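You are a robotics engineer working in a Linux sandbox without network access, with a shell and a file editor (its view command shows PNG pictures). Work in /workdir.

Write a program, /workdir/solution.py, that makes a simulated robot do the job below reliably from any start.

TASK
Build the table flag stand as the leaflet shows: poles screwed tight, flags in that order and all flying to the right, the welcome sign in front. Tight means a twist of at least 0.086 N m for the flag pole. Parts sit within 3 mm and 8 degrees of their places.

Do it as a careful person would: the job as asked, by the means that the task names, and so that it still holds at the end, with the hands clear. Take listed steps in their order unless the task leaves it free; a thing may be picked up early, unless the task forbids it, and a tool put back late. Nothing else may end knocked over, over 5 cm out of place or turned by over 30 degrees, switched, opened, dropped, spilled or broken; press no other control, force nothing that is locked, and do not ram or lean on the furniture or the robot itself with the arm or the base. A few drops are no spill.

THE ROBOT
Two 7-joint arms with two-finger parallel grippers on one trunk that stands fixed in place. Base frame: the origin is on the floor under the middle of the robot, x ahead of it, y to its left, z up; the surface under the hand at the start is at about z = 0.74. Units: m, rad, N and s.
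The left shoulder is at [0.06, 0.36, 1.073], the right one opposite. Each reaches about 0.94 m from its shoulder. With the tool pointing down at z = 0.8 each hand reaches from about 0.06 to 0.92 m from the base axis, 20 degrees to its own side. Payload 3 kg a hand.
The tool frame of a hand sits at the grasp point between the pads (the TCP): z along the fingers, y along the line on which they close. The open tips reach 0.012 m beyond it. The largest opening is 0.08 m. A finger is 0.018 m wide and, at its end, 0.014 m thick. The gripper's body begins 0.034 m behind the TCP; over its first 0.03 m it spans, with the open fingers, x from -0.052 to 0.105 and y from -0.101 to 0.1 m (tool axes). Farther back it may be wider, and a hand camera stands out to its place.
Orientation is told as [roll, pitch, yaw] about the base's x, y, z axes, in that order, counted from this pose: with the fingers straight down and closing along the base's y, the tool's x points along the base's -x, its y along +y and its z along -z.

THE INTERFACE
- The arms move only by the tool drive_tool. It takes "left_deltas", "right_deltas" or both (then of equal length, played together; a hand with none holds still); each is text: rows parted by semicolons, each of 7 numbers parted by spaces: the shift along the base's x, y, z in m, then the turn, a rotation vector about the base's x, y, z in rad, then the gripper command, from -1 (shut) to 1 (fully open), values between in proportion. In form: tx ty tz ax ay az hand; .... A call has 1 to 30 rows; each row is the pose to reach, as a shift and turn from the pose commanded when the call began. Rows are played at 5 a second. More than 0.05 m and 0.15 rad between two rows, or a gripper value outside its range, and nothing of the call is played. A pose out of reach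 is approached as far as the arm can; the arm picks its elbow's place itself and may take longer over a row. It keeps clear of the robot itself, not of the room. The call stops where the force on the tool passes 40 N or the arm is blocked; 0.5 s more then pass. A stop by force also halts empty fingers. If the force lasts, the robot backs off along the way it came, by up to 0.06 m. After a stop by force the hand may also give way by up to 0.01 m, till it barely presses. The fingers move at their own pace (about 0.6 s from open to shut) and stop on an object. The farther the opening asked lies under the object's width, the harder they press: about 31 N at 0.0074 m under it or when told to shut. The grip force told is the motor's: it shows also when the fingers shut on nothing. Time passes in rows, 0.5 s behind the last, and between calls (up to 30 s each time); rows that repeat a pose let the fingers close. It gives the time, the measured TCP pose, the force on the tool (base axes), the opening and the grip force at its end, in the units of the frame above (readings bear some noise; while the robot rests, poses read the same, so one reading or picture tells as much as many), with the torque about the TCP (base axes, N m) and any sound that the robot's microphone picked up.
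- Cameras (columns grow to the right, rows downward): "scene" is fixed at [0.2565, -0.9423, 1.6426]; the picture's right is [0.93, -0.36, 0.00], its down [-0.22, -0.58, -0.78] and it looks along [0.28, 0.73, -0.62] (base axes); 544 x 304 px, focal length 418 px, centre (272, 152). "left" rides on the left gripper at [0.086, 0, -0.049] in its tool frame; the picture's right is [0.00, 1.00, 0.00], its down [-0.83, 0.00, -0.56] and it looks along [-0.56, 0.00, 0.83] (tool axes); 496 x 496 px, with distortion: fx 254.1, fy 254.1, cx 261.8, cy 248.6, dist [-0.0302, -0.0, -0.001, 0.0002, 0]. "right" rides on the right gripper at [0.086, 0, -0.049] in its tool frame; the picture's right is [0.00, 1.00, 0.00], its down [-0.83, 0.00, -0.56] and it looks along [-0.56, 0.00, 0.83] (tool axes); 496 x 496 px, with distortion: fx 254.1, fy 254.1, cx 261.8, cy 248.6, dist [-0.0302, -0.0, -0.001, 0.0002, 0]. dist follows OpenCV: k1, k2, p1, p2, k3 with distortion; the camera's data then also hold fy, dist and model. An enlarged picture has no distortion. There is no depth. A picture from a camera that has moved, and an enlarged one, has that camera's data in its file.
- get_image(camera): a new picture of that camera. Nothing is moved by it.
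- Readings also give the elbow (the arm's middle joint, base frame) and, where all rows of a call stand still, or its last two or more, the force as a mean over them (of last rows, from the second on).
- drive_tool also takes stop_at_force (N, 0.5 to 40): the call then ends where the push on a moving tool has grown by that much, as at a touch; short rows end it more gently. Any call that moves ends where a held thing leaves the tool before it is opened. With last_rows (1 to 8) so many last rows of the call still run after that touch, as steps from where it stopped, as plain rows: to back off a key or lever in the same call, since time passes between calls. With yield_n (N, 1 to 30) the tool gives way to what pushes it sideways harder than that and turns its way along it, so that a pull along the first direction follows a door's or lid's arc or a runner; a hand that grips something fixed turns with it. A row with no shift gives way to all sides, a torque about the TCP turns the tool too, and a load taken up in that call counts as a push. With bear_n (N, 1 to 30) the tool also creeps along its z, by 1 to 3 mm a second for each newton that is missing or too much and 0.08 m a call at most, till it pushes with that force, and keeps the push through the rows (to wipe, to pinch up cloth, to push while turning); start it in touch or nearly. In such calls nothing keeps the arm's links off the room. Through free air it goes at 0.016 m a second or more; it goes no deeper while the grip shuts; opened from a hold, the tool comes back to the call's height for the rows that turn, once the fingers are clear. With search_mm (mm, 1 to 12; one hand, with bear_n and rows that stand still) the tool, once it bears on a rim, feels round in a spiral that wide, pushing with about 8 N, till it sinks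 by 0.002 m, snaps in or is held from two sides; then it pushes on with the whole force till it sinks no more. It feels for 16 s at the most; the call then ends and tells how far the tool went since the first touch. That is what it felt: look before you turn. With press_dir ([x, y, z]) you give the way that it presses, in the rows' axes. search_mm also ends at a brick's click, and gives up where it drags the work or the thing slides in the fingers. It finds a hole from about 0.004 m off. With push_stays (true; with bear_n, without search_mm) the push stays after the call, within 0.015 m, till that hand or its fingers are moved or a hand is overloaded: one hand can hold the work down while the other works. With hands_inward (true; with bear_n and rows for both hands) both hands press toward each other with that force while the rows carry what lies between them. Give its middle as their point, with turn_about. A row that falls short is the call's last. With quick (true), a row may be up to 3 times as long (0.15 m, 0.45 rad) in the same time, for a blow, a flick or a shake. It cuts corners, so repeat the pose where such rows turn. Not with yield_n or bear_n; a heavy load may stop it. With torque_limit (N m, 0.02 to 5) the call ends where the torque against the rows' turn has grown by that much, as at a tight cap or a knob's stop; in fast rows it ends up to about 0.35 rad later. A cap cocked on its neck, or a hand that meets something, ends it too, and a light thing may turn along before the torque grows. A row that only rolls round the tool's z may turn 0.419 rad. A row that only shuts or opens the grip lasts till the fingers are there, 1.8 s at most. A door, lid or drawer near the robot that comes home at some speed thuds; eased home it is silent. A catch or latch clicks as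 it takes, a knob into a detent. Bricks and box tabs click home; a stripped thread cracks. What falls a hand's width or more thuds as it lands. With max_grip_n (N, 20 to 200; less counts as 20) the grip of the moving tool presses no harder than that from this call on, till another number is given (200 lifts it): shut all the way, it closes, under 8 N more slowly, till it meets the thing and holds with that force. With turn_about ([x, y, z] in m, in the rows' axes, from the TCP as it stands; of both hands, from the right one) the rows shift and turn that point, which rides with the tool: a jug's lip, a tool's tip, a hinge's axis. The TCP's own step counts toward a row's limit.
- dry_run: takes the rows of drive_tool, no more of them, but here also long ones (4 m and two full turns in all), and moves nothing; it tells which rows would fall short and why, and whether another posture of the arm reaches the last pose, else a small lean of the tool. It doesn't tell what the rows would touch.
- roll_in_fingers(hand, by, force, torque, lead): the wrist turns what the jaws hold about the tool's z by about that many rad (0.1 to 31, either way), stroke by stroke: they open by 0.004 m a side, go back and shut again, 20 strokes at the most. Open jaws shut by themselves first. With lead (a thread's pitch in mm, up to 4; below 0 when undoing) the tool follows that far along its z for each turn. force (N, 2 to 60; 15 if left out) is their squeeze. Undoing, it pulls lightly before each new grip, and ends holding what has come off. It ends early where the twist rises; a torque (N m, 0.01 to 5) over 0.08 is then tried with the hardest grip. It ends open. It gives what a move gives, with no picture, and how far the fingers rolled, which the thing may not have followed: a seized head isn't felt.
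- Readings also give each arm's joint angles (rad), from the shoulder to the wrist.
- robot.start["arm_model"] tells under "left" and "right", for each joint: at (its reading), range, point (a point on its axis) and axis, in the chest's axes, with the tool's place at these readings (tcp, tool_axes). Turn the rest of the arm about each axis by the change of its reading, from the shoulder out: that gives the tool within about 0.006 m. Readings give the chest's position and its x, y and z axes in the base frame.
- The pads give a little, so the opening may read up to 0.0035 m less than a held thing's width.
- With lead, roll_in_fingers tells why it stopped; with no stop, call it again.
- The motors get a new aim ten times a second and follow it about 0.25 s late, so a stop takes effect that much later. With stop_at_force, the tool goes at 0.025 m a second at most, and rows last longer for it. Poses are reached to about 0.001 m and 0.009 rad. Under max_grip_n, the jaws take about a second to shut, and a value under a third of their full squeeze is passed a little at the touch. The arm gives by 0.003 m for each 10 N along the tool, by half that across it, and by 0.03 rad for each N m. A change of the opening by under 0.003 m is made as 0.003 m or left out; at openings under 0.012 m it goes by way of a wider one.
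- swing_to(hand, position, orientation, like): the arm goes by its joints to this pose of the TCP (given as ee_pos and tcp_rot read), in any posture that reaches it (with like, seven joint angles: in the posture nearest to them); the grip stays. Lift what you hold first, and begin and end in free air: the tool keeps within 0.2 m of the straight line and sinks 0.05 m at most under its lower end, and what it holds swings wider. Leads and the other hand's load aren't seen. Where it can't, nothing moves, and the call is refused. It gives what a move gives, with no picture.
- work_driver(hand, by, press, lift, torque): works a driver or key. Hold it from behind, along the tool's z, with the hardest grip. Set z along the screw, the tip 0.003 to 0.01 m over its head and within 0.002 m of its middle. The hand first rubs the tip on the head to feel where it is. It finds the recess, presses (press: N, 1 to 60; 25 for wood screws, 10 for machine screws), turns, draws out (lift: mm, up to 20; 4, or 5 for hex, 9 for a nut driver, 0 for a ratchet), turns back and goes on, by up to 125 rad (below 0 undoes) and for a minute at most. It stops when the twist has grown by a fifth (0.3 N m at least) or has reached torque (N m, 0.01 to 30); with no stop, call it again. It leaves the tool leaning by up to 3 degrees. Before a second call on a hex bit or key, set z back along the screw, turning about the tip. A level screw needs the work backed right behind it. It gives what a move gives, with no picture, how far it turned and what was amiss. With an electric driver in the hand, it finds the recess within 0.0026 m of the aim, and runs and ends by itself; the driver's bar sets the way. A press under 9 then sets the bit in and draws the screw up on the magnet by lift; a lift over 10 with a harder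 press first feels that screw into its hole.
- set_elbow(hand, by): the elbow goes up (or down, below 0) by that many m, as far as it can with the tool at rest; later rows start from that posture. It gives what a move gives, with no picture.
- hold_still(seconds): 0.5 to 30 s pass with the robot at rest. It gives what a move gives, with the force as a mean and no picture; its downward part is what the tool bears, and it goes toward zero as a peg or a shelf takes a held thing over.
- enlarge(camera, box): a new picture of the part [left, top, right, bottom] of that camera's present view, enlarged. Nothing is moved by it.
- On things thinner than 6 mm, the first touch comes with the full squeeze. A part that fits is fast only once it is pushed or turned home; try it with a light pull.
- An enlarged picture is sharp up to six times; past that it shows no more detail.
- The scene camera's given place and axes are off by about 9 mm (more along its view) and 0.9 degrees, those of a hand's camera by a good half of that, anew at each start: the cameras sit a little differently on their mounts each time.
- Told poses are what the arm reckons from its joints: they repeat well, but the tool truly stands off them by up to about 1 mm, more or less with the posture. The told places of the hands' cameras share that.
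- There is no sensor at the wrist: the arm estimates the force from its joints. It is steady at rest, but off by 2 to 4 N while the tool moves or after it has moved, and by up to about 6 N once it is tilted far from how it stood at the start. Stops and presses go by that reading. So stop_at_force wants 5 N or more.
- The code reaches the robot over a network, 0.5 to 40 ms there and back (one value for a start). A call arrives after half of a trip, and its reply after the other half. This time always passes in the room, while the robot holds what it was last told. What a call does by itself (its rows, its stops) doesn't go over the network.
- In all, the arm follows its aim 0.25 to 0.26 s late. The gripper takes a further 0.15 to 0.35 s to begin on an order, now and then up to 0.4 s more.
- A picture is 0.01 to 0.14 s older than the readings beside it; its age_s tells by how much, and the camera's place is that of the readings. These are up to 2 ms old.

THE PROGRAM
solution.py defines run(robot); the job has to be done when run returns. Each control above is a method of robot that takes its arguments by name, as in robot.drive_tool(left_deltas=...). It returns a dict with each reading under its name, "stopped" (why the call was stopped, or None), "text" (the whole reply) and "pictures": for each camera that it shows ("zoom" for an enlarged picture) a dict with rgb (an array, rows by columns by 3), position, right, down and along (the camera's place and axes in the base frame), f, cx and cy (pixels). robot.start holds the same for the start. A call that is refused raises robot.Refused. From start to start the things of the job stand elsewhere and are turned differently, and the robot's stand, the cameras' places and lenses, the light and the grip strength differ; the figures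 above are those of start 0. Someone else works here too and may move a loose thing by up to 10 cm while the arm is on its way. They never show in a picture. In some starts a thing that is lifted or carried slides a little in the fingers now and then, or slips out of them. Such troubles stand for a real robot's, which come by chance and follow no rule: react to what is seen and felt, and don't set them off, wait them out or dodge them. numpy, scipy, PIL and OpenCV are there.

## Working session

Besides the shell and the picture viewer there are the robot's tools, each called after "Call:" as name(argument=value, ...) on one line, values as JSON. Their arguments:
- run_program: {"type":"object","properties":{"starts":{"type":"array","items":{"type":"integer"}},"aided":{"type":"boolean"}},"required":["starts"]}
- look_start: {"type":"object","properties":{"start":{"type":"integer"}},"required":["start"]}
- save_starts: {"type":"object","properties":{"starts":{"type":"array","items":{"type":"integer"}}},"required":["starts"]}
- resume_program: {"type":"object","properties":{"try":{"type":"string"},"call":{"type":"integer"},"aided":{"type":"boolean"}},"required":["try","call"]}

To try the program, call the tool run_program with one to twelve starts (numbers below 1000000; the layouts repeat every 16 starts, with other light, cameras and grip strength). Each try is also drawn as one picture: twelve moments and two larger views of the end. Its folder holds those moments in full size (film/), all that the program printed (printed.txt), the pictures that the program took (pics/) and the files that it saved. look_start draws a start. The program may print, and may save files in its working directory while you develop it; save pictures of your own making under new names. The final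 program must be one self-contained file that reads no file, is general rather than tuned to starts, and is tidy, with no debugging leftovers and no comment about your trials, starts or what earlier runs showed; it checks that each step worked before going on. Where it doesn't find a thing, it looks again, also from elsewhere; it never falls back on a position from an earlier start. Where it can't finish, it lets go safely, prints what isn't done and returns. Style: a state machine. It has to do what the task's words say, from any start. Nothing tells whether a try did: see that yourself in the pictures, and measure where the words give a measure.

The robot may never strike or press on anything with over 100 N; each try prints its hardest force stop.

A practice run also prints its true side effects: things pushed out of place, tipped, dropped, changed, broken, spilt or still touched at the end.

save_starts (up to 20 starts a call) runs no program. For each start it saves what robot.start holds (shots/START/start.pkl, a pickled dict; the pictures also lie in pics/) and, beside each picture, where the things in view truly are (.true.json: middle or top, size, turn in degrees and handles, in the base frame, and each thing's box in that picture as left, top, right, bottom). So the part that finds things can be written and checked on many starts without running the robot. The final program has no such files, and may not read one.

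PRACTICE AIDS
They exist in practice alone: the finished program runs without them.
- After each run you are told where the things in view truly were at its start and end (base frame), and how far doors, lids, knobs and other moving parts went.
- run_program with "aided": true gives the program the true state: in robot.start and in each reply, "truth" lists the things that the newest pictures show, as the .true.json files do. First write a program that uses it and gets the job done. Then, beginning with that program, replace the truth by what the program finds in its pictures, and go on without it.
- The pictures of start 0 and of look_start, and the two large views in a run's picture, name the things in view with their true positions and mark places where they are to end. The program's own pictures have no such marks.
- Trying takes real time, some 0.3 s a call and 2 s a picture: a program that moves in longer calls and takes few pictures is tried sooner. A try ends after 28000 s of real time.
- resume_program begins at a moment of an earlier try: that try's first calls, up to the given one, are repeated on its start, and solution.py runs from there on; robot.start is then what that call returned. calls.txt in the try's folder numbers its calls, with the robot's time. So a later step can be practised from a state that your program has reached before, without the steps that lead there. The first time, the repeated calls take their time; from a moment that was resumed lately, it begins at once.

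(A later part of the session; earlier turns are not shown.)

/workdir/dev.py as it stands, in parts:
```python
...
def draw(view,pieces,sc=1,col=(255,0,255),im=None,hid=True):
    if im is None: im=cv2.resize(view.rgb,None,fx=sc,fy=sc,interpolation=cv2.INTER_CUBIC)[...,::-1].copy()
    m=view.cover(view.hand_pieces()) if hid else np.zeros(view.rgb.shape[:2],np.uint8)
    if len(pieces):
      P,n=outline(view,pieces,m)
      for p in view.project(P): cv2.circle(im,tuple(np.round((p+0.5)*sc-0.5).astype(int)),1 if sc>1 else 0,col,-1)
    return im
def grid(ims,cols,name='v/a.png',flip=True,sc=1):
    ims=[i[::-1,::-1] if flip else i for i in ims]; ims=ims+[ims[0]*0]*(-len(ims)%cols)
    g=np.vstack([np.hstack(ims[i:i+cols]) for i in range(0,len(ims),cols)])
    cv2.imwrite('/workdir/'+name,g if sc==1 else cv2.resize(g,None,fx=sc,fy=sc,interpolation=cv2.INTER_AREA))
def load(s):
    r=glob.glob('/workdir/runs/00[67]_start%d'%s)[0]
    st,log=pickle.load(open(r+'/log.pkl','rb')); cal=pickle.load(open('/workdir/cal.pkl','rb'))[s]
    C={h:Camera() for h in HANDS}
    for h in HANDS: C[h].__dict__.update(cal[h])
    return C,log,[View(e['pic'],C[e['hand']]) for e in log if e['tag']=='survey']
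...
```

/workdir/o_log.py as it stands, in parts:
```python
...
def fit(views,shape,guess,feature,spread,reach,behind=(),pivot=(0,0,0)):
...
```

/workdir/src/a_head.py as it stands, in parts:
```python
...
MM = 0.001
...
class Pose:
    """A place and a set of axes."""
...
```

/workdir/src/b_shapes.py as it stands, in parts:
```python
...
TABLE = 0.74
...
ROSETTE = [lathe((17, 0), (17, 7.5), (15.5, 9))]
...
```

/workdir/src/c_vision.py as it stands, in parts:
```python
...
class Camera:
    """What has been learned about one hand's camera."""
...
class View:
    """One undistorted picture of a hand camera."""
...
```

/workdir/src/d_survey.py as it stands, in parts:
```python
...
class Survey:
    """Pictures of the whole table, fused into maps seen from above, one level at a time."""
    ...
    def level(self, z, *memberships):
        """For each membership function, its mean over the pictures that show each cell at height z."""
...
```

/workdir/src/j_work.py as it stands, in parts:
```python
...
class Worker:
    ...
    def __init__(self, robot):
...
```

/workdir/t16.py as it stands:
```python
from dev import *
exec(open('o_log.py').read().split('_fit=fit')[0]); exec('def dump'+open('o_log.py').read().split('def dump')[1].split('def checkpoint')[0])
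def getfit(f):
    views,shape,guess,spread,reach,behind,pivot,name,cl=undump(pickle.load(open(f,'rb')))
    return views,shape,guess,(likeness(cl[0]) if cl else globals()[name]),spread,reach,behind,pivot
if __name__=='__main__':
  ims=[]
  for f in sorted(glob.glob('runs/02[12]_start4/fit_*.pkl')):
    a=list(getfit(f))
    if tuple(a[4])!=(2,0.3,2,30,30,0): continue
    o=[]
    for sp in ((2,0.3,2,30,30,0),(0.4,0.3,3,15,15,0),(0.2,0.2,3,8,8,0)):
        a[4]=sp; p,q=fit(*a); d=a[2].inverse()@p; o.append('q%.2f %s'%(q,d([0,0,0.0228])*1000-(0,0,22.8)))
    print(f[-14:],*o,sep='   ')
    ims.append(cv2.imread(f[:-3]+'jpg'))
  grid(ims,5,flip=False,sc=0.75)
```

```bash
cd /workdir && ls runs | tail -14; for s in 6 8 12; do echo "=== $s"; grep -v "^   [TB] " runs/034_start$s/printed.txt | tail -32 | cut -c1-420; done
```

```text
032_start4
033_start4
034_start0
034_start1
034_start10
034_start11
034_start12
034_start14
034_start2
034_start3
034_start5
034_start6
034_start7
034_start8
=== 6
== 169 TAKE pole 3 left 0.3
  fit_174_24 q0.99 d[-0.56  2.41  0.08] r[10.  5. -0.]
  #176 drive l n9 {'stop_at_force': 9} p[530.3, 584.3, 915.0] F[-0.6, 1.8, 0.5] T[-0.22, -0.1, 0.0] op26.1 g0  
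  fit_179_25 q0.99 d[ 0.93 -0.   -0.78] r[ 1. -7.  0.]
== 179 FIT
  fit_183_26 q0.88 d[ 1.2  -0.01 -0.77] r[-0. -2.  0.]
  fit_183_27 q0.98 d[-0.54 -0.01 -0.  ] r[0. 0. 0.]
  #189 drive l n8 {'stop_at_force': 7} p[623.1, 49.1, 952.0] F[0.3, 4.1, -1.2] T[-0.22, -0.07, 0.02] op5.5 g26 stopped in row 8 (left hand): the force on the tool changed  
  #190 roll_ l n1 {'by': 31, 'force': 30, 'torque': 0.1, 'lead': 1.0} p[623.2, 49.3, 948.2] F[-1.0, 1.0, -1.1] T[0.0, 0.05, -0.15] op12.5 g0  {'fingers rolled': 18.675, 'strokes': 7}
  #191 roll_ l n1 {'by': 31, 'force': 30, 'torque': 0.1, 'lead': 1.0} p[623.2, 49.2, 947.8] F[-0.4, 2.1, -0.6] T[-0.18, -0.03, -0.06] op12.5 g0 the twist at the wrist rose to the torque asked for {'fingers rolled': 10.263, 'strokes': 6}
== 192 TIGHTEN
  fit_196_28 q0.84 d[-0.93 -0.83 -2.57] r[-1. -0. -0.]
== 207 CHOOSE
== 207 TAKE pole 2 left 0.3
  #208 set_e l n1 {'by': 0.3} p[564.1, 64.8, 881.6] F[0.1, 1.3, -0.7] T[-0.23, -0.48, -0.01] op30.2 g0  
  fit_211_29 q1.00 d[-0.26  0.25  0.07] r[-1. 10. -0.]
  #213 drive l n10 {'stop_at_force': 9} p[518.6, 514.8, 914.7] F[-0.3, 1.6, -0.5] T[-0.07, 0.02, 0.03] op26.4 g0  
  fit_217_30 q0.99 d[-0.04  0.01  1.33] r[  0. -12.  -0.]
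== 217 FIT
  #218 set_e l n1 {'by': 0.3} p[518.2, 515.1, 955.3] F[-0.7, 1.2, -2.2] T[-0.02, -0.09, -0.17] op5.5 g26  
  fit_222_31 q0.93 d[ 1.34 -0.02 -1.96] r[ 1.  3. -0.]
  fit_222_32 q1.00 d[ 0.03 -0.78 -0.  ] r[ 0.  0. -0.]
  #226 drive l n8 {'stop_at_force': 7} p[623.1, 149.8, 952.1] F[-1.0, 1.4, -0.1] T[-0.09, -0.07, -0.07] op5.5 g26 stopped in row 8 (left hand): the force on the tool changed  
  #227 roll_ l n1 {'by': 31, 'force': 30, 'torque': 0.1, 'lead': 1.0} p[623.3, 149.5, 948.8] F[-0.1, 1.3, -0.9] T[-0.12, -0.03, -0.06] op12.5 g0  {'fingers rolled': 18.151, 'strokes': 7}
  #228 roll_ l n1 {'by': 31, 'force': 30, 'torque': 0.1, 'lead': 1.0} p[622.9, 149.4, 947.4] F[-2.0, 1.3, 0.1] T[-0.16, -0.16, -0.24] op12.5 g0 the twist at the wrist rose to the torque asked for {'fingers rolled': 9.18, 'strokes': 7}
== 229 TIGHTEN
  #231 set_e l n1 {'by': 0.3} p[622.9, 149.6, 997.2] F[-0.4, 2.3, -0.6] T[-0.15, -0.07, -0.11] op25.5 g0  
!! 234 TIGHTEN: the left arm did not arrive (it fell short) ['wrench', 'travel', 'cross', 'follow']
   text: ontact_force: [-1.2, 0.6, 0.8] | right_wrist_torque: [-0.15, -0.14, -0.03] | right_opening: 0.0322 | right_grasp_force: 0.0 | right_joint angles: [-0.543, -0.332, -0.133, 2.396, -0.056, 1.075, -0.644] | right_elbow: [0.033, -0.3559, 1.3981] | left joints allow a turn about the tool's z of: [2.443, -3.665] | chest position: [-0.0002, 0.0001, 1.0729] | chest axes: [[1.0, 0.0, 0.0], [0.0, 1.0, 0.0], [0.0, 0.0, 

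....................................................................................................................................................................................................................................................................................................................................................................................................................................
SUM 237 5 ["234 TIGHTEN pole: the left arm did not arrive (it fell short) ['travel', 'cross', 'follow']"]
=== 8
== 0 SURVEY
== 20 CALIBRATE
cal left rosette [ 0.48 -0.01  0.74] 0.5656591563309423 inf [0. 0. 0. 0. 0. 0.] 0.0
cal right finial [ 0.48 -0.05  0.74] 0.5241079665653778 7.054872975455239e-05 [ 0. -0.  0.  0. -0. -0.] 0.00027737945877538196
== 70 CHOOSE
== 70 TAKE rosette 3 left 1.8
  fit_074_0 q0.95 d[-0.03 -0.57 -0.18] r[ 0.  0. -0.]
  #76 drive l n4 {'stop_at_force': 9} p[679.9, -45.0, 753.5] F[1.4, 1.0, 0.1] T[-0.12, 0.12, 0.12] op49.9 g0  
  fit_079_1 q1.00 d[-2.61  0.01  4.65] r[-5. -2. -0.]
== 79 FIT
  fit_082_2 q1.00 d[-0.5   0.01  0.26] r[-3.  8.  0.]
  fit_082_3 q0.95 d[ 1.08  1.81 -0.  ] r[-0. -0.  0.]
  #88 drive l n8 {'stop_at_force': 7} p[572.3, -42.8, 802.9] F[2.4, 1.3, -1.0] T[-0.04, 0.3, -0.01] op31.0 g25  
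  #89 drive l n4 {'stop_at_force': 8} p[572.5, -43.0, 802.5] F[2.1, 1.6, -0.7] T[-0.06, 0.34, 0.08] op31.0 g25 stopped in row 3 (left hand): the force on the tool changed  
  #90 drive l n4 {'stop_at_force': 11} p[572.7, -43.2, 802.5] F[2.4, 1.8, 0.6] T[-0.17, 0.35, 0.01] op31.0 g25 stopped in row 3 (left hand): the force on the tool changed  
!! 90 FIT: the rosette sticks on its post ['slide_on']
   text: 1.124, 2.321, -0.892, 1.501, 0.024] | right_elbow: [-0.0752, -0.587, 1.265] | left joints allow a turn about the tool's z of: [3.84, -2.967] | chest position: [-0.0, 0.0001, 1.0731] | chest axes: [[1.0, 0.0, 0.0], [0.0, 1.0, 0.0], [0.0, 0.0, 1.0]] | stopped in row 3 (left hand): the force on the tool changed by as much as was asked; the commanded pose now lies on the row's line, as far along as the tool got

....................................................................................................................................................................................................................................................................................................................................................................................................................................
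SUM 93 0 ["90 FIT rosette: the rosette sticks on its post ['slide_on']"]
=== 12
  #326 drive l n8 {'stop_at_force': 7} p[543.1, 338.2, 1005.3] F[-1.2, -0.4, -1.1] T[-0.03, -0.23, 0.02] op11.1 g38  
  #327 drive l n16 {'stop_at_force': 8} p[543.0, 337.5, 942.5] F[-0.1, -0.8, 0.6] T[0.15, -0.08, 0.24] op11.1 g38  
== 329 CHECK
  fit_330_50 q0.84 d[-0.1   0.17 -0.34] r[-0.  0. 10.]
  fit_330_51 q0.40 d[-0.15  0.14 -1.75] r[-0. -0. 36.]
  fit_330_52 q0.39 d[-0.12  0.19  0.56] r[ -0.   0. -10.]
check flag 3 -0.3 0.6
== 330 CHOOSE
== 330 TAKE red 2 left 2.1
  #331 set_e l n1 {'by': 0.3} p[543.1, 338.4, 992.4] F[1.2, -0.3, -0.2] T[0.18, -0.04, 0.04] op24.1 g0  
  fit_334_53 q1.00 d[1.64 0.06 0.01] r[-1.  1. 15.]
  fit_334_54 q0.43 d[1.65 0.34 0.03] r[-1.  0. 44.]
  fit_334_55 q0.54 d[ 1.66 -0.17  0.05] r[  0.   0. -82.]
  #336 drive l n6 {'stop_at_force': 9} p[737.3, -61.4, 806.5] F[0.2, 0.3, 0.6] T[0.13, -0.16, 0.08] op24.1 g0  
  fit_340_56 q1.00 d[ 0.38 -0.21 -0.06] r[5. 3. 4.]
== 340 FIT
  fit_344_57 q0.81 d[-0.74  0.13  1.52] r[  1. -13.   8.]
  fit_344_58 q1.00 d[-1.33  0.13  0.  ] r[-0.  0. -0.]
  #350 drive l n8 {'stop_at_force': 7} p[503.1, 244.8, 1009.5] F[0.2, 0.5, -0.3] T[-0.08, -0.26, 0.16] op10.8 g38  
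  #351 drive l n16 {'stop_at_force': 8} p[502.7, 243.9, 945.6] F[0.5, -1.8, -0.4] T[0.24, -0.11, 0.05] op10.8 g38  
== 353 CHECK
  fit_354_59 q0.86 d[-0.31 -0.26 -0.99] r[ 0.  0. 12.]
  fit_354_60 q0.44 d[-0.13 -0.2  -1.24] r[ 0.  0. 25.]
  fit_354_61 q0.40 d[-0.19 -0.22 -0.19] r[ 0.  0. -3.]
check flag 2 -1.0 0.6
== 354 CHOOSE
== 354 TAKE yellow 1 right 1.4
!! 360 TAKE: the right arm did not arrive (it fell short) ['take', 'grasp', 'travel', 'cross', 'follow']
   text: 7, -1.539, -1.607, 1.122, -1.532, 1.552, -0.691] | right_elbow: [0.3862, -0.3699, 1.08] | right hand out of reach, approached as far as the arm can: row 1 (row 1: joint 1 at its end (1 is at the shoulder); short by 0.01 m and 0.017 rad) | right joints allow a turn about the tool's z of: [2.618, -2.793] | chest position: [0.0, -0.0001, 1.0729] | chest axes: [[1.0, 0.0, 0.0], [0.0, 1.0, 0.0], [0.0, 0.0, 1.0]]

....................................................................................................................................................................................................................................................................................................................................................................................................................................
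SUM 363 10 ["360 TAKE flag: the right arm did not arrive (it fell short) ['travel', 'cross', 'follow']"]
```

```bash
cd /workdir && grep -h "^check\|^cal" runs/034_start*/printed.txt | cut -c1-200; grep -h "roll_" runs/034_start*/printed.txt | cut -c1-300
```

```text
cal left finial [0.69 0.07 0.74] 1.1431963873363646 0.00010970327727989715 [-0.01 -0.    0.   -0.01 -0.    0.01] 0.0001423956087330221
cal right finial [ 0.7  -0.29  0.74] 0.6606527559340738 9.740234969213416e-05 [-0.    0.   -0.01 -0.01  0.   -0.  ] 0.0005164603824717842
check rosette 3 0.1 0.0
cal left finial [0.5  0.04 0.74] 0.5182078022375542 0.00016840526105380542 [-0.  0. -0.  0.  0.  0.] -3.398666171497282e-05
cal right finial [ 0.51 -0.07  0.74] 0.4963583745544377 8.281490766335147e-05 [-0.    0.   -0.02  0.    0.01  0.  ] 0.00012208549486672542
check rosette 3 -0.4 0.0
check rosette 2 -0.5 0.0
check rosette 1 0.3 0.0
cal left rosette [0.66 0.11 0.74] 0.49333578624086105 0.0001946017567299175 [-0.01 -0.    0.   -0.    0.01 -0.01] 0.001556209729401345
cal right finial [ 0.5  -0.16  0.74] 0.4945173201165346 0.0001363407297990955 [-0.01  0.   -0.   -0.    0.   -0.  ] 8.68256546241093e-05
check rosette 3 -0.4 0.0
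check rosette 2 0.5 0.0
check rosette 1 0.0 0.0
check rosette 0 -0.2 0.0
check flag 3 -0.3 0.6
check flag 2 -1.0 0.6
cal left finial [ 0.55 -0.12  0.74] 1.0984398492790102 0.00027091531422627276 [ 0.   -0.    0.01  0.01  0.   -0.01] -6.1032900529466285e-05
cal right finial [ 0.55 -0.12  0.74] 0.5169904271319499 6.94169922171355e-05 [-0.   -0.   -0.01 -0.01 -0.   -0.  ] -0.00025112084151738585
check rosette 3 -0.3 0.0
check rosette 2 -0.0 0.0
check rosette 1 -0.3 0.0
cal left finial [0.68 0.15 0.74] 0.5545198285983818 0.00017340881396629845 [-0.    0.01 -0.    0.    0.   -0.  ] -0.0003221723442015959
cal right finial [ 0.52 -0.09  0.74] 0.47535828461529195 0.00031169393795806114 [-0.   -0.    0.    0.   -0.01  0.01] 0.0005707388547201718
cal left finial [0.44 0.09 0.74] 0.5491581138665202 0.00010281506061809072 [ 0.   -0.   -0.   -0.02 -0.    0.  ] -0.00010304949188917153
cal right finial [ 0.56 -0.05  0.74] 0.5260074809234832 0.00013208164528726377 [ 0.   -0.   -0.01  0.01 -0.   -0.01] -5.9736391284990755e-05
check rosette 3 0.4 0.0
check rosette 2 -0.1 0.0
check rosette 1 0.1 0.0
check rosette 0 0.2 0.0
cal left finial [0.54 0.01 0.74] 0.5411153463805374 0.00019166215683503326 [-0.01 -0.   -0.   -0.    0.01 -0.02] -0.0001509888136006593
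cal right finial [ 0.57 -0.15  0.74] 0.43722676223409773 0.00016828050795074514 [-0.   -0.   -0.01 -0.01  0.01 -0.  ] 0.00017574407124961288
check rosette 3 -0.8 0.0
check rosette 2 -0.4 0.0
check rosette 1 -0.7 0.0
cal left rosette [ 0.48 -0.01  0.74] 0.5656591563309423 inf [0. 0. 0. 0. 0. 0.] 0.0
cal right finial [ 0.48 -0.05  0.74] 0.5241079665653778 7.054872975455239e-05 [ 0. -0.  0.  0. -0. -0.] 0.00027737945877538196
  #174 roll_ l n1 {'by': 31, 'force': 30, 'torque': 0.1, 'lead': 1.0} p[542.1, 335.6, 948.4] F[0.7, 1.2, -2.1] T[-0.12, -0.18, -0.11] op12.4 g0  {'fingers rolled': 18.326, 'strokes': 7}
  #175 roll_ l n1 {'by': 31, 'force': 30, 'torque': 0.1, 'lead': 1.0} p[542.6, 335.8, 947.5] F[0.6, 0.3, -0.8] T[0.13, -0.23, 0.03] op12.4 g0 the twist at the wrist rose to the torque asked for {'fingers rolled': 6.789, 'strokes': 6}
  #207 roll_ l n1 {'by': 31, 'force': 30, 'torque': 0.1, 'lead': 1.0} p[502.4, 243.9, 948.6] F[1.3, -0.8, -0.3] T[0.18, 0.2, -0.05] op12.4 g0  {'fingers rolled': 17.977, 'strokes': 7}
  #208 roll_ l n1 {'by': 31, 'force': 30, 'torque': 0.1, 'lead': 1.0} p[503.4, 243.1, 947.7] F[0.3, 0.1, -0.6] T[0.02, -0.13, -0.08] op12.4 g0 the twist at the wrist rose to the torque asked for {'fingers rolled': 7.226, 'strokes': 6}
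  #247 roll_ l n1 {'by': 31, 'force': 30, 'torque': 0.1, 'lead': 1.0} p[464.3, 151.1, 948.1] F[0.3, -0.3, 0.2] T[0.09, 0.03, -0.03] op12.4 g0  {'fingers rolled': 18.151, 'strokes': 7}
  #248 roll_ l n1 {'by': 31, 'force': 30, 'torque': 0.1, 'lead': 1.0} p[463.4, 151.6, 946.2] F[-0.1, 1.0, -0.8] T[0.08, -0.09, -0.07] op12.4 g0 the twist at the wrist rose to the torque asked for {'fingers rolled': 7.243, 'strokes': 5}
  #287 roll_ l n1 {'by': 31, 'force': 30, 'torque': 0.1, 'lead': 1.0} p[424.5, 58.8, 948.4] F[0.0, -1.7, 0.1] T[0.25, -0.22, -0.14] op12.4 g0  {'fingers rolled': 18.326, 'strokes': 7}
  #288 roll_ l n1 {'by': 31, 'force': 30, 'torque': 0.1, 'lead': 1.0} p[424.9, 58.3, 946.5] F[-0.9, -0.4, -0.9] T[0.13, -0.16, -0.03] op12.4 g0 the twist at the wrist rose to the torque asked for {'fingers rolled': 7.33, 'strokes': 6}
  #190 roll_ l n1 {'by': 31, 'force': 30, 'torque': 0.1, 'lead': 1.0} p[623.2, 49.3, 948.2] F[-1.0, 1.0, -1.1] T[0.0, 0.05, -0.15] op12.5 g0  {'fingers rolled': 18.675, 'strokes': 7}
  #191 roll_ l n1 {'by': 31, 'force': 30, 'torque': 0.1, 'lead': 1.0} p[623.2, 49.2, 947.8] F[-0.4, 2.1, -0.6] T[-0.18, -0.03, -0.06] op12.5 g0 the twist at the wrist rose to the torque asked for {'fingers rolled': 10.263, 'strokes': 6}
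  #227 roll_ l n1 {'by': 31, 'force': 30, 'torque': 0.1, 'lead': 1.0} p[623.3, 149.5, 948.8] F[-0.1, 1.3, -0.9] T[-0.12, -0.03, -0.06] op12.5 g0  {'fingers rolled': 18.151, 'strokes': 7}
  #228 roll_ l n1 {'by': 31, 'force': 30, 'torque': 0.1, 'lead': 1.0} p[622.9, 149.4, 947.4] F[-2.0, 1.3, 0.1] T[-0.16, -0.16, -0.24] op12.5 g0 the twist at the wrist rose to the torque asked for {'fingers rolled': 9.18, 'strokes': 7}
```

```bash
cd /workdir && ls runs/034_start6 | grep -v fit_ ; sed -n 225,240p runs/034_start6/calls.txt | cut -c1-300; python - <<'E'
import pickle
for s,n in((6,234),(12,360)):
    d=pickle.load(open(f'/workdir/runs/034_start{s}/job_{n:03d}.pkl','rb'))
    for a in d['arms']:
        print(s,a['name'],a['reply']['text'][:1800]); print()
E
```

```text
calls.txt
film
film.png
job_069.pkl
job_077.pkl
job_090.pkl
job_098.pkl
job_108.pkl
job_117.pkl
job_127.pkl
job_135.pkl
job_148.pkl
job_169.pkl
job_179.pkl
job_192.pkl
job_207.pkl
job_217.pkl
job_229.pkl
job_234.pkl
pics
printed.txt
solution.py
225 563.3 s drive_tool
226 565.6 s drive_tool
227 626.8 s roll_in_fingers
228 685.8 s roll_in_fingers
229 688.3 s drive_tool
230 688.5 s dry_run
231 689.9 s set_elbow
232 695.8 s drive_tool
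233 698.9 s drive_tool
234 699.6 s drive_tool
235 699.7 s get_image
236 699.7 s get_image
237 699.8 s get_image
6 left clock: 699.6
left_ee_pos: [0.5669, 0.1706, 0.9007]
left_tcp_rot: [-0.004, -1.096, -0.351]
left_contact_force: [-0.9, 1.3, 0.6]
left_wrist_torque: [-0.25, -0.42, 0.03]
left_opening: 0.0296
left_grasp_force: 0.1
left_joint angles: [-1.155, -1.368, 1.817, 2.524, 2.854, 0.826, -1.555]
left_elbow: [0.007, 0.0409, 1.1172]
left hand out of reach, approached as far as the arm can: row 1 (row 1: joint 5 at its end (1 is at the shoulder); short by 0.009 m and 0.0 rad)
right_ee_pos: [0.4002, -0.6396, 1.0806]
right_tcp_rot: [-0.003, 0.005, 0.0]
right_contact_force: [-1.2, 0.6, 0.8]
right_wrist_torque: [-0.15, -0.14, -0.03]
right_opening: 0.0322
right_grasp_force: 0.0
right_joint angles: [-0.543, -0.332, -0.133, 2.396, -0.056, 1.075, -0.644]
right_elbow: [0.033, -0.3559, 1.3981]
left joints allow a turn about the tool's z of: [2.443, -3.665]
chest position: [-0.0002, 0.0001, 1.0729]
chest axes: [[1.0, 0.0, 0.0], [0.0, 1.0, 0.0], [0.0, 0.0, 1.0]]

6 right clock: 347.4
left_ee_pos: [0.4003, 0.6401, 1.0807]
left_tcp_rot: [0.002, -0.001, 0.0]
left_contact_force: [-0.5, 0.6, 0.0]
left_mean force: [-0.44, 0.65, -0.01]
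left_wrist_torque: [-0.18, 0.06, -0.07]
left_opening: 0.0502
left_grasp_force: 0.0
left_joint angles: [-0.536, -0.333, -0.141, 2.4, -0.054, 1.072, -0.646]
left_elbow: [0.031, 0.357, 1.3979]
right_ee_pos: [0.3998, -0.64, 1.08]
right_tcp_rot: [-0.003, 0.005, 0.0]
right_contact_force: [0.2, 1.4, 0.0]
right_mean force: [0.07, 1.15, 0.08]
right_wrist_torque: [-0.36, 0.02, 0.03]
right_opening: 0.0322
right_grasp_force: 0.0
right_joint angles: [-0.548, -0.332, -0.129, 2.398, -0.054, 1.073, -0.646]
right_elbow: [0.033, -0.3559, 1.3981]
right joints allow a turn about the tool's z of: [2.793, -3.142]
chest position: [-0.0002, 0.0001, 1.0729]
chest axes: [[1.0, 0.0, 0.0], [0.0, 1.0, 0.0], [0.0, 0.0, 1.0]]

12 left clock: 1114.4
left_ee_pos: [0.3998, 0.6403, 1.0786]
left_tcp_rot: [-0.002, 0.004, -0.003]
left_contact_force: [0.5, -1.5, -0.2]
left_mean force: [0.23, -0.98, -0.68]
left_wrist_torque: [0.21, -0.21, 0.01]
left_opening: 0.0238
left_grasp_force: 0.1
left_joint angles: [-0.824, -0.328, 0.126, 2.398, 0.045, 1.073, -0.73]
left_elbow: [0.0512, 0.335, 1.399]
right_ee_pos: [0.3997, -0.6396, 1.0804]
right_tcp_rot: [0.0, 0.0, 0.005]
right_contact_force: [-1.0, 0.5, -0.6]
right_mean force: [-1.0, 0.54, -0.63]
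right_wrist_torque: [-0.2, -0.35, -0.14]
right_opening: 0.08
right_grasp_force: 0.1
right_joint angles: [1.702, 0.435, -2.45, 2.391, 0.304, 1.112, -0.939]
right_elbow: [0.102, -0.2781, 1.386]
left joints allow a turn about the tool's z of: [2.967, -3.491]
chest position: [0.0, -0.0001, 1.0729]
chest axes: [[1.0, 0.0, 0.0], [0.0, 1.0, 0.0], [0.0, 0.0, 1.0]]

12 right clock: 1126.5
left_ee_pos: [0.3998, 0.6405, 1.0784]
left_tcp_rot: [-0.002, 0.004, -0.003]
left_contact_force: [0.4, -1.1, -1.5]
left_wrist_torque: [0.13, 0.03, -0.22]
left_opening: 0.0238
left_grasp_force: 0.1
left_joint angles: [-0.822, -0.328, 0.124, 2.398, 0.045, 1.073, -0.73]
left_elbow: [0.0512, 0.335, 1.399]
right_ee_pos: [0.7646, -0.0756, 0.8689]
right_tcp_rot: [-0.003, 0.003, 1.527]
right_contact_force: [0.0, 0.8, 0.6]
right_wrist_torque: [-0.14, -0.14, -0.16]
right_opening: 0.024
right_grasp_force: 0.1
right_joint angles: [2.857, -1.539, -1.607, 1.122, -1.532, 1.552, -0.691]
right_elbow: [0.3862, -0.3699, 1.08]
right hand out of reach, approached as far as the arm can: row 1 (row 1: joint 1 at its end (1 is at the shoulder); short by 0.01 m and 0.017 rad)
right joints allow a turn about the tool's z of: [2.618, -2.793]
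chest position: [0.0, -0.0001, 1.0729]
chest axes: [[1.0, 0.0, 0.0], [0.0, 1.0, 0.0], [0.0, 0.0, 1.0]]
```

```bash
cd /workdir && cat dev.py mk.py t19.py; ls v | head -50 | tr '\n' ' '; ls -d runs/00[67]_*; python - <<'E'
import pickle,numpy as np
d=pickle.load(open('/workdir/shots/0/start.pkl','rb'))
for h in('left','right'):
    print(d['arm_model'][h])
E
```

```text
import glob,pickle,time,sys
for f in sorted(glob.glob('/workdir/src/*.py')): exec(compile(open(f).read(),f,'exec'))
np.set_printoptions(precision=2,suppress=True,linewidth=200)
def draw(view,pieces,sc=1,col=(255,0,255),im=None,hid=True):
    if im is None: im=cv2.resize(view.rgb,None,fx=sc,fy=sc,interpolation=cv2.INTER_CUBIC)[...,::-1].copy()
    m=view.cover(view.hand_pieces()) if hid else np.zeros(view.rgb.shape[:2],np.uint8)
    if len(pieces):
      P,n=outline(view,pieces,m)
      for p in view.project(P): cv2.circle(im,tuple(np.round((p+0.5)*sc-0.5).astype(int)),1 if sc>1 else 0,col,-1)
    return im
def grid(ims,cols,name='v/a.png',flip=True,sc=1):
    ims=[i[::-1,::-1] if flip else i for i in ims]; ims=ims+[ims[0]*0]*(-len(ims)%cols)
    g=np.vstack([np.hstack(ims[i:i+cols]) for i in range(0,len(ims),cols)])
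    cv2.imwrite('/workdir/'+name,g if sc==1 else cv2.resize(g,None,fx=sc,fy=sc,interpolation=cv2.INTER_AREA))
def load(s):
    r=glob.glob('/workdir/runs/00[67]_start%d'%s)[0]
    st,log=pickle.load(open(r+'/log.pkl','rb')); cal=pickle.load(open('/workdir/cal.pkl','rb'))[s]
    C={h:Camera() for h in HANDS}
    for h in HANDS: C[h].__dict__.update(cal[h])
    return C,log,[View(e['pic'],C[e['hand']]) for e in log if e['tag']=='survey']
def mkview(d):
    v=View.__new__(View); v.__dict__.update(d); v.told=Pose(**d['told']); c=Camera(); c.__dict__.update(d['camera']); v.camera=c; return v
def meas(r):
    log,T=pickle.load(open('/workdir/runs/%s/log.pkl'%r,'rb'))
    return [(e['tag'],mkview(e['v'])) for e in log],[Thing(k,Pose(**p),c) for k,c,p in T]
def pfit(views,fn,p0,feature,windows=(14,10,7,4,3,3),hide=None,sig=3.0):
    p0=np.array(p0,float); p=p0.copy(); maps=[feature(*v.tints()).astype(np.float32) for v in views]
    masks=[cv2.dilate(v.cover(v.hand_pieces()+(hide or [])),np.ones((7,7),np.uint8)) for v in views]
    def sd(v,piece,spots):
        h=cv2.convexHull(v.project(piece).astype(np.float32),returnPoints=False)[:,0]; q=v.project(piece)[h]; e=np.roll(q,-1,0)-q; l=np.linalg.norm(e,axis=1); k=l>1e-3
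        n=np.c_[e[k,1],-e[k,0]]/l[k,None]; return (spots@n.T-(q[k]*n).sum(1)).max(1)
    for w in windows:
        M=[]; P=fn(p)
        for v,m,mask in zip(views,maps,masks):
            allm=v.cover(P)|mask
            for i,piece in enumerate(P):
                pts,n=outline(v,[piece],allm)
                if len(pts)<2: continue
                px=v.project(pts); o,s=nearest_edges(m,px,n,w); M.append((v,i,px+n*o[:,None],ramp(s,0.02,0.1)/np.sqrt(1+(o/(0.35*w))**2)))
        def res(q):
            P=fn(q); return np.concatenate([wt*sd(v,P[i],sp) for v,i,sp,wt in M]+[(q-p0)/sig])
        r=least_squares(res,p,max_nfev=10,diff_step=None,x_scale=1.0); p=r.x
    return p,np.sqrt(np.mean(r.fun**2))
from t9 import *
for s in [int(a) for a in sys.argv[1:]]:
    C,log,views=load(s); r=R0(); r.start={}; j=Job(r); j.views=views; j.map_table(); sc=j.scene
    pickle.dump((sc.clutter,[(t.kind,t.pose.__dict__,t.colour,t.post) for t in sc.things]),open('v/scene%d.pkl'%s,'wb'))
from t16 import *
M=pickle.load(open('shots/4/start.pkl','rb'))['arm_model']
def fk(name,q):
    m=M[name]; J=[dict(axis=a,point=p,at=t) for a,p,t in zip(m['axis'],m['point'],m['at'])]
    T=Pose([0,0,1.073]); out=[]
    for j,x in zip(J,q):
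        ax,pt=np.array(j['axis']),np.array(j['point']); out.append((T(pt),T.R@ax))
        R=turn(ax*(x-j['at'])); T=T@Pose(pt-R@pt,R)
    return out
def better(a,pose,n=3):
    along=pose.R[:,2]; flange=pose.p-0.207*along; back=a.shoulder-flange
    for _ in range(n):
        wrist=flange+0.088*unit(back-(back@along)*along)
        span=wrist-a.shoulder; way,length=unit(span),np.linalg.norm(span); up=unit(UP-way[2]*way)
        ang=math.acos(min(1,(0.393**2+length**2-0.327**2)/(2*0.393*length)))
        elbow=wrist+0.393*(math.sin(ang)*up-math.cos(ang)*way); back=math.sin(ang+0.212)*up-math.cos(ang+0.212)*way
    return flange,wrist,elbow,back
if __name__=='__main__':
  for f in sorted(glob.glob('runs/*/job_*.pkl'),key=lambda f:f[-7:]):
    try: job=undump(pickle.load(open(f,'rb')))
    except: continue
    for a in job.arms:
        r=a.reply
        if abs(r[a.name+'_ee_pos'][0]-0.3)>0.01:
            J=fk(a.name,r[a.name+'_joint angles']); p5,a5=J[4]; p6,a6=J[5]; w=p5+a5*((p6-p5)@a5)
            b=better(a,a.told)
            print(f[-7:-4],a.name[0],'wrist',w,'old',a.wrist(a.told)[1]-w,'new',b[1]-w,'elb',b[2]-a.reading('elbow'),'a5',a5,b[3])
  job=undump(pickle.load(open('runs/022_start4/job_528.pkl','rb'))); sg=job.scene.find('sign'); p=job.planner.next_move([sg],SLOT_POST); a=p.arm
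  print(p.grasp.p,p.grasp.R[:,2],a.wrist(p.grasp),better(a,p.grasp),link_gap(a,p.grasp,job.scene.points(sg)))
F008_start2.pkl F008_start4.pkl a.png b.png f0.pkl f1.pkl o1.txt o2.txt p1.txt p2.txt scene0.pkl scene1.pkl scene10.pkl scene12.pkl scene13.pkl scene14.pkl scene15.pkl scene2.pkl scene3.pkl scene4.pkl scene5.pkl scene6.pkl scene8.pkl scene9.pkl scenes0.png scenes1.png runs/006_start0
runs/006_start4
runs/007_start1
runs/007_start10
runs/007_start12
runs/007_start13
runs/007_start14
runs/007_start15
runs/007_start2
runs/007_start3
runs/007_start5
runs/007_start6
runs/007_start8
runs/007_start9
{'at': [-0.83339, -0.2707, 0.01676, 2.59373, 0.00663, 0.8203, -0.821], 'range': [[-2.86234, 2.86234], [-1.72788, 1.72788], [-2.86234, 2.86234], [0.10472, 3.03687], [-2.86234, 2.86234], [-0.57596, 3.12414], [-3.64774, 2.07694]], 'point': [[0.06, 0.36, 0.0], [0.06, 0.36, 0.0], [0.0032, 0.2975, 0.3045], [0.0577, 0.3554, 0.3266], [0.2874, 0.6015, 0.1244], [0.2874, 0.6015, 0.1244], [0.3473, 0.6658, 0.0172]], 'axis': [[0.0, 0.0, -1.0], [-0.7402, 0.6724, 0.0], [0.1797, 0.1979, -0.9636], [-0.7292, 0.6843, 0.0045], [-0.4974, -0.5345, 0.6833], [-0.7323, 0.681, -0.0003], [0.0009, 0.0015, 1.0]], 'slides': [False, False, False, False, False, False, False], 'tcp': [0.3472, 0.6657, -0.0828], 'tool_axes': [[-1.0, -0.0007, 0.0009], [-0.0007, 1.0, -0.0015], [-0.0009, -0.0015, -1.0]]}
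{'at': [0.2337, 0.11659, 0.0857, 1.95425, -0.01134, 1.07128, 0.32463], 'range': [[-2.86234, 2.86234], [-1.72788, 1.72788], [-2.86234, 2.86234], [0.10472, 3.03687], [-2.86234, 2.86234], [-0.57596, 3.12414], [-3.64774, 2.07694]], 'point': [[0.06, -0.36, 0.0], [0.06, -0.36, 0.0], [0.0958, -0.3515, 0.3139], [0.1735, -0.3257, 0.3043], [0.5308, -0.2066, 0.1927], [0.5308, -0.2066, 0.1927], [0.6142, -0.1786, 0.0857]], 'axis': [[0.0, 0.0, 1.0], [-0.2316, 0.9728, 0.0], [0.1132, 0.0269, 0.9932], [-0.3135, 0.9495, 0.01], [0.832, 0.2797, -0.4791], [-0.3187, 0.9479, -0.0001], [-0.0002, -0.0001, -1.0]], 'slides': [False, False, False, False, False, False, False], 'tcp': [0.6142, -0.1786, -0.0143], 'tool_axes': [[-1.0, 0.0002, 0.0002], [0.0002, 1.0, -0.0001], [-0.0002, -0.0001, -1.0]]}
```

```bash
cd /workdir && cat > t23.py <<'E'
from dev import *
ims=[]
for s in (0,1,2,3,4,5,6,8,9,10,12,13,14,15):
    C,log,views=load(s); S=Survey.__new__(Survey); Survey.SIZE=(400,700); S.__init__(views)
    m=S.level(TABLE,is_table,lambda a,b,l:l)
    S.tints=[tuple(v.rgb[...,k].astype(np.float32) for k in range(3)) for v in views]
    im=np.dstack(S.level(TABLE,lambda r,g,b:b,lambda r,g,b:g,lambda r,g,b:r)).astype(np.uint8)
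    for y in (0.6,0.7,0.8): im[::8,round((y+0.7)/S.CELL)]=(255,0,255)
    im=im[::-1,::-1].copy(); cv2.putText(im,str(s),(10,40),0,1.2,(0,0,255),3); ims.append(im)
grid(ims,4,flip=False,sc=0.62)
E
python t23.py
```

```text
(no output)
```

View /workdir/v/a.png

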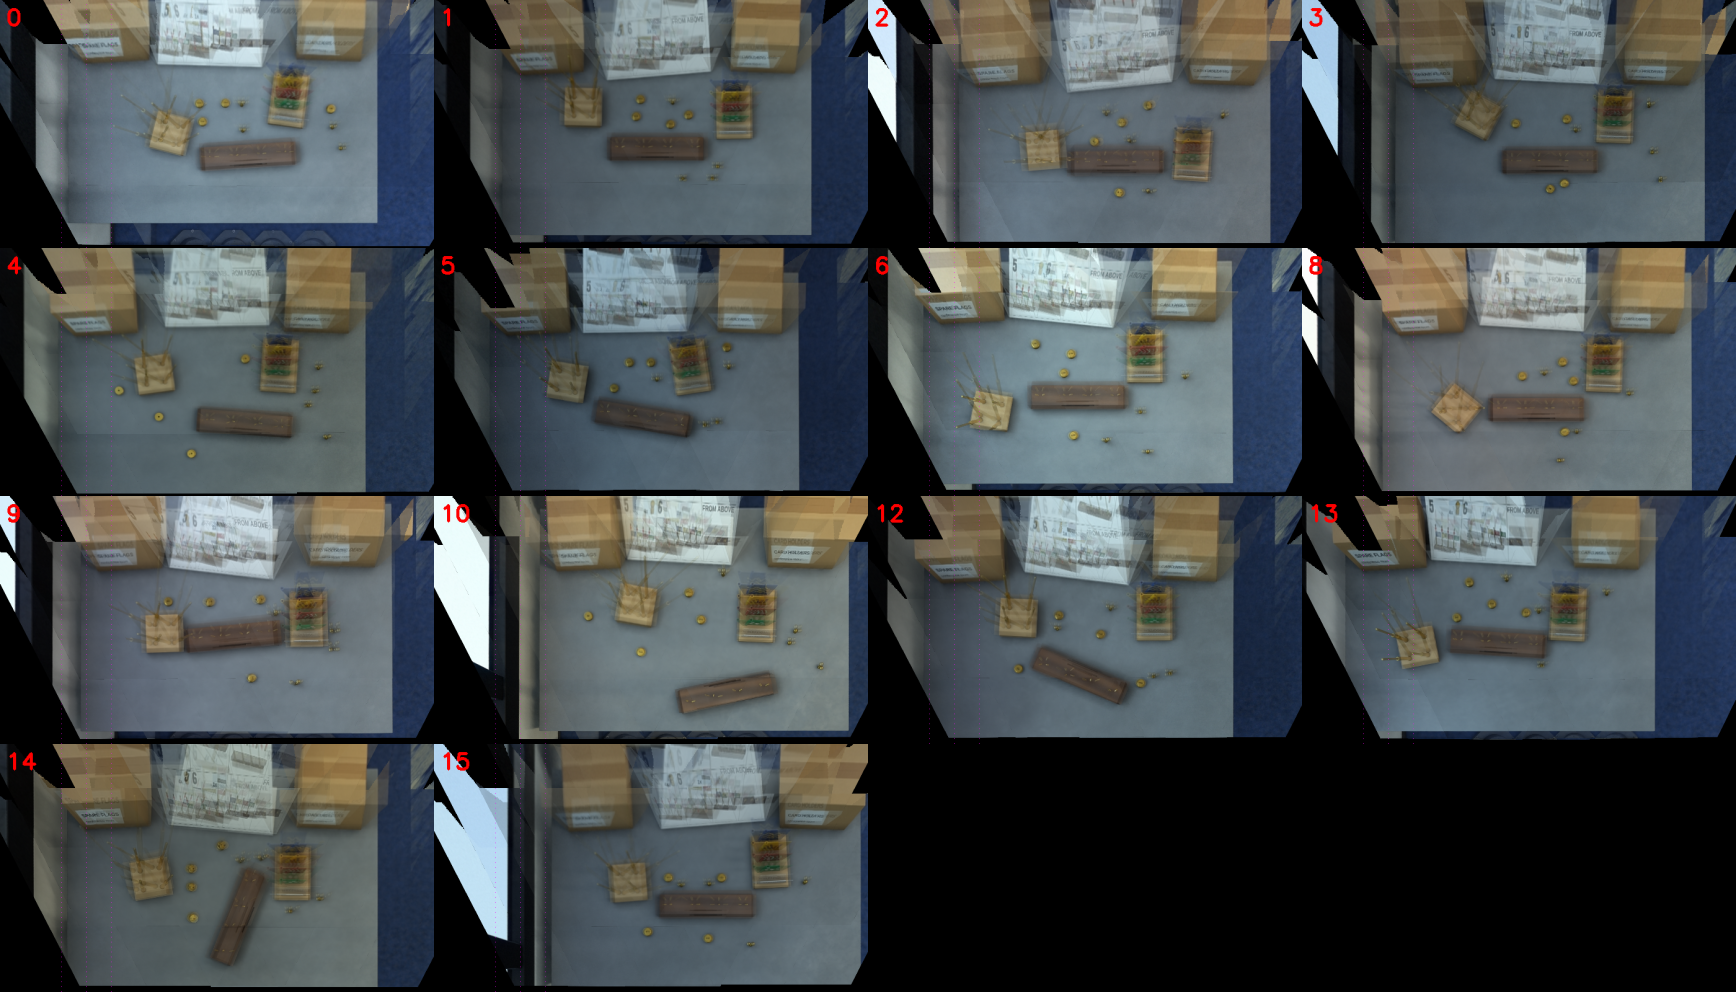

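```bash
cd /workdir && grep "^   [TB] " runs/034_start8/printed.txt | grep -i "rosette\|finial"; ls runs/034_start8/pics | head -40 | tr '\n' ' '; python - <<'E'
import json,glob
for f in sorted(glob.glob('/workdir/shots/8/pics/*scene*.true.json')):
    for t in json.load(open(f)) if isinstance(json.load(open(f)),list) else json.load(open(f)).get('things',[]):
        if 'ros' in t['name'] or 'fin' in t['name']: print(t['name'],t.get('centre'))
E
```

```text
   T rosette [0.699, 0.16, 0.744] -140.0 0
   T ball finial [0.361, 0.008, 0.755] -153.0 0
   T rosette [0.476, -0.011, 0.744] -75.0 0
   T ball finial [0.709, 0.071, 0.755] 173.0 0
   T rosette [0.756, -0.003, 0.744] -84.0 0
   T ball finial [0.475, -0.06, 0.755] 43.0 0
   T rosette [0.573, -0.044, 0.793] -128.0 0
   T ball finial [0.629, -0.272, 0.755] -147.0 0
   B rosette  None [0.476, -0.007, 0.746] 0
   B rosette  None [0.608, -0.028, 0.814] 0
   B rosette  None [0.756, 0.0, 0.746] 0
   B rosette  None [0.701, 0.165, 0.746] 0
   B finial  None [0.628, -0.27, 0.757] 0
   B finial  None [0.475, -0.058, 0.757] 0
   B finial  None [0.363, 0.012, 0.757] 0
   B finial  None [0.71, 0.075, 0.757] 0
000_left.json 000_left.png 000_right.json 000_right.png 000_scene.json 000_scene.png 005_zoom.json 005_zoom.png 007_zoom.json 007_zoom.png 010_zoom.json 010_zoom.png 012_zoom.json 012_zoom.png 016_zoom.json 016_zoom.png 018_zoom.json 018_zoom.png 021_zoom.json 021_zoom.png 023_zoom.json 023_zoom.png 031_zoom.json 031_zoom.png 033_zoom.json 033_zoom.png 037_zoom.json 037_zoom.png 039_zoom.json 039_zoom.png 042_zoom.json 042_zoom.png 044_zoom.json 044_zoom.png 047_zoom.json 047_zoom.png 049_zoom.json 049_zoom.png 051_zoom.json 051_zoom.png rosette [0.699, 0.16, 0.744]
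ball finial [0.361, 0.008, 0.755]
rosette [0.476, -0.011, 0.744]
ball finial [0.709, 0.071, 0.755]
rosette [0.756, -0.003, 0.744]
ball finial [0.475, -0.06, 0.755]
rosette [0.68, -0.047, 0.744]
ball finial [0.629, -0.272, 0.755]
```

```bash
cd /workdir && cd runs/034_start8/pics && python ../../../mont.py /workdir/v/a.png 5 0.6 1 031_zoom.png 033_zoom.png 037_zoom.png 039_zoom.png 042_zoom.png 044_zoom.png 047_zoom.png 049_zoom.png 051_zoom.png 053_zoom.png; cat /workdir/mont.py; ls | tail -32 | tr '\n' ' '
```

```text
import sys
from PIL import Image
# mont.py out cols scale rot files...
out,cols,sc,rot=sys.argv[1],int(sys.argv[2]),float(sys.argv[3]),int(sys.argv[4])
ims=[Image.open(f).convert('RGB') for f in sys.argv[5:]]
ims=[i.rotate(rot,expand=True).resize((int((i.width if rot%180==0 else i.height)*sc),int((i.height if rot%180==0 else i.width)*sc)),Image.LANCZOS) for i in ims]
w=max(i.width for i in ims);h=max(i.height for i in ims)
W=Image.new('RGB',(w*cols,h*((len(ims)+cols-1)//cols)))
for k,i in enumerate(ims): W.paste(i,(w*(k%cols),h*(k//cols)))
W.save(out)
063_zoom.json 063_zoom.png 066_zoom.json 066_zoom.png 070_zoom.json 070_zoom.png 072_zoom.json 072_zoom.png 075_zoom.json 075_zoom.png 077_zoom.json 077_zoom.png 080_zoom.json 080_zoom.png 082_zoom.json 082_zoom.png 084_zoom.json 084_zoom.png 086_zoom.json 086_zoom.png 094_zoom.json 094_zoom.png 100_zoom.json 100_zoom.png 104_zoom.json 104_zoom.png 114_scene.json 114_scene.png 115_left.json 115_left.png 116_right.json 116_right.png Traceback (most recent call last):
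  File "/workdir/runs/034_start8/pics/../../../mont.py", line 5, in <module>
    ims=[Image.open(f).convert('RGB') for f in sys.argv[5:]]
         ~~~~~~~~~~^^^
    fp = builtins.open(filename, "rb")
FileNotFoundError: [Errno 2] No such file or directory: '053_zoom.png'
```

View /workdir/v/a.png

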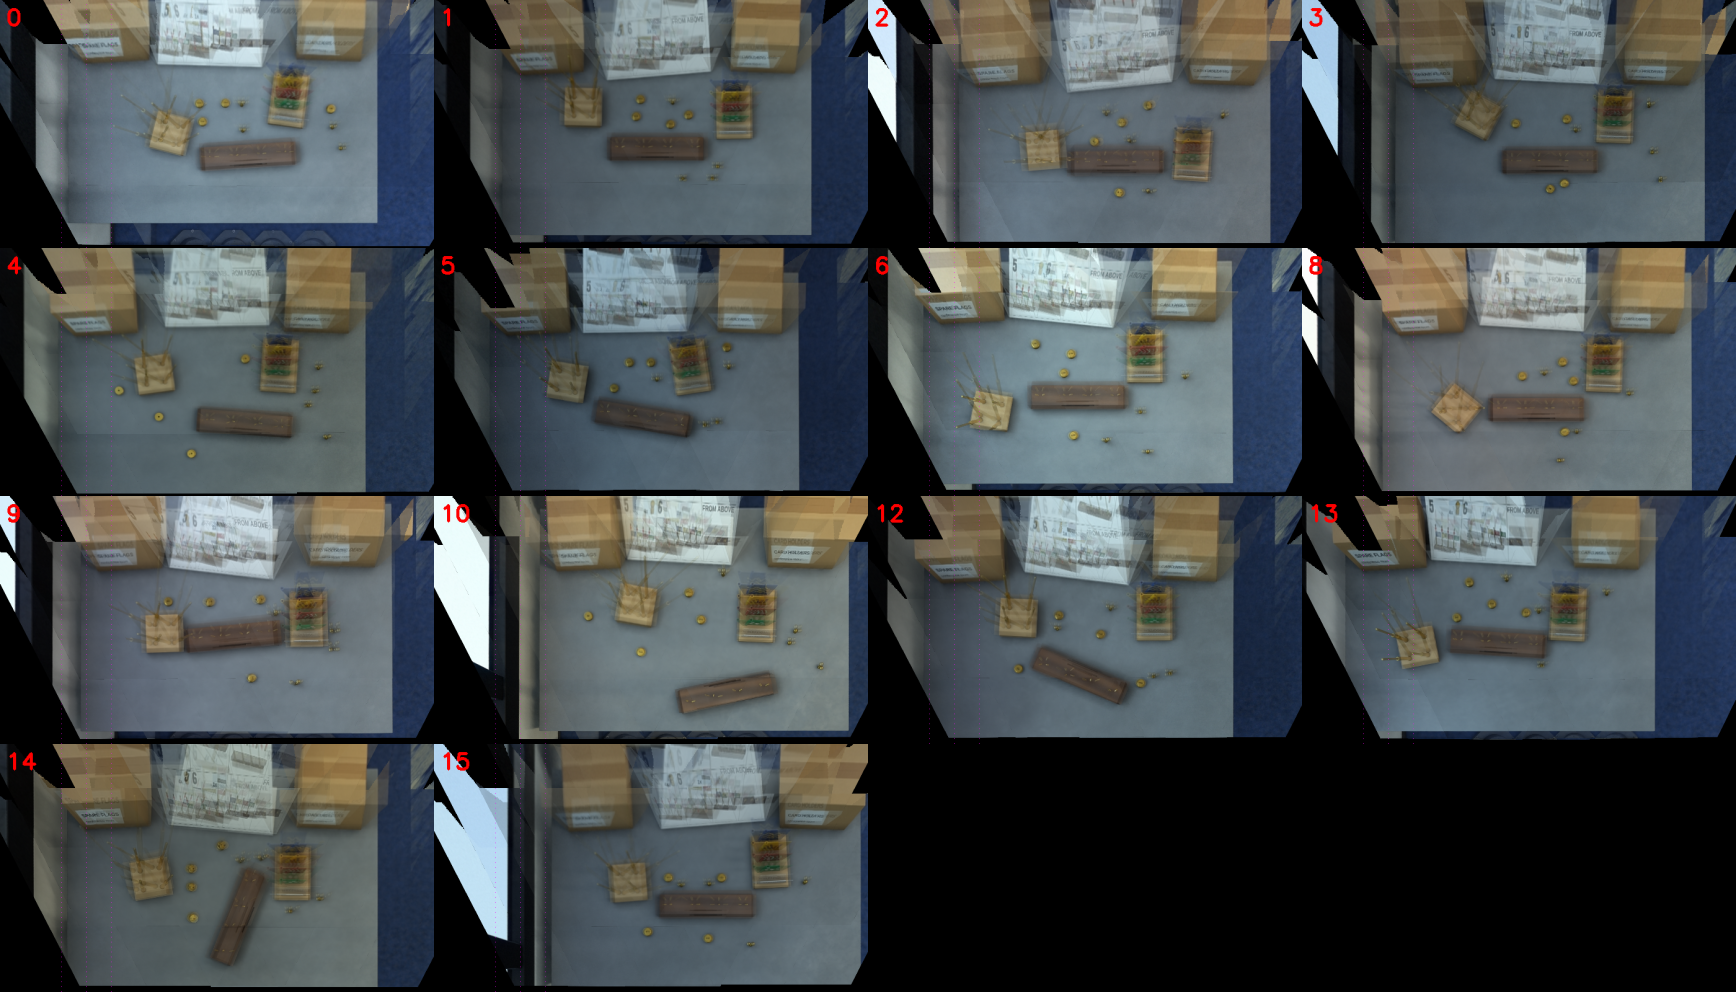

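```bash
cd /workdir && cat > t24.py <<'E'
from dev import *
import json
d=pickle.load(open('runs/034_start8/job_070.pkl','rb')); c=Camera(); c.grey=d['arms'][0]['camera']['grey']
ims=[]
for f in sorted(glob.glob('runs/034_start8/pics/*_zoom.json'))[8:18]:
    p=json.load(open(f)); p['rgb']=cv2.imread(f[:-4]+'png')[...,::-1].copy(); v=View(p,c)
    pose,q=fit([v],ROSETTE,Pose([0.476,-0.007,TABLE]),brass,(30,30,10,0,0,0),25*MM); print(f[-14:],q,pose.p*1000)
    ims.append(draw(v,[pose(x) for x in ROSETTE]))
grid(ims,5,sc=0.5)
E
python t24.py
```

```text
/031_zoom.json 0.9454545454545454 [479.71 -17.23 725.01]
/033_zoom.json 0.5575757575757576 [469.98 -15.45 723.29]
/037_zoom.json 0.6467065868263473 [482.89  -7.95 724.32]
/039_zoom.json 0.9457013574660633 [479.07  -9.91 733.18]
/042_zoom.json 0.9255813953488372 [477.76 -14.53 732.67]
/044_zoom.json 0.9447004608294931 [472.94 -12.73 732.71]
/047_zoom.json 0.9363636363636364 [477.58 -14.59 731.87]
/049_zoom.json 0.9311926605504587 [478.18 -14.66 733.03]
/051_zoom.json 0.9305555555555556 [480.67 -14.46 733.72]
/054_zoom.json 0.9490740740740741 [474.44 -14.78 732.49]
```

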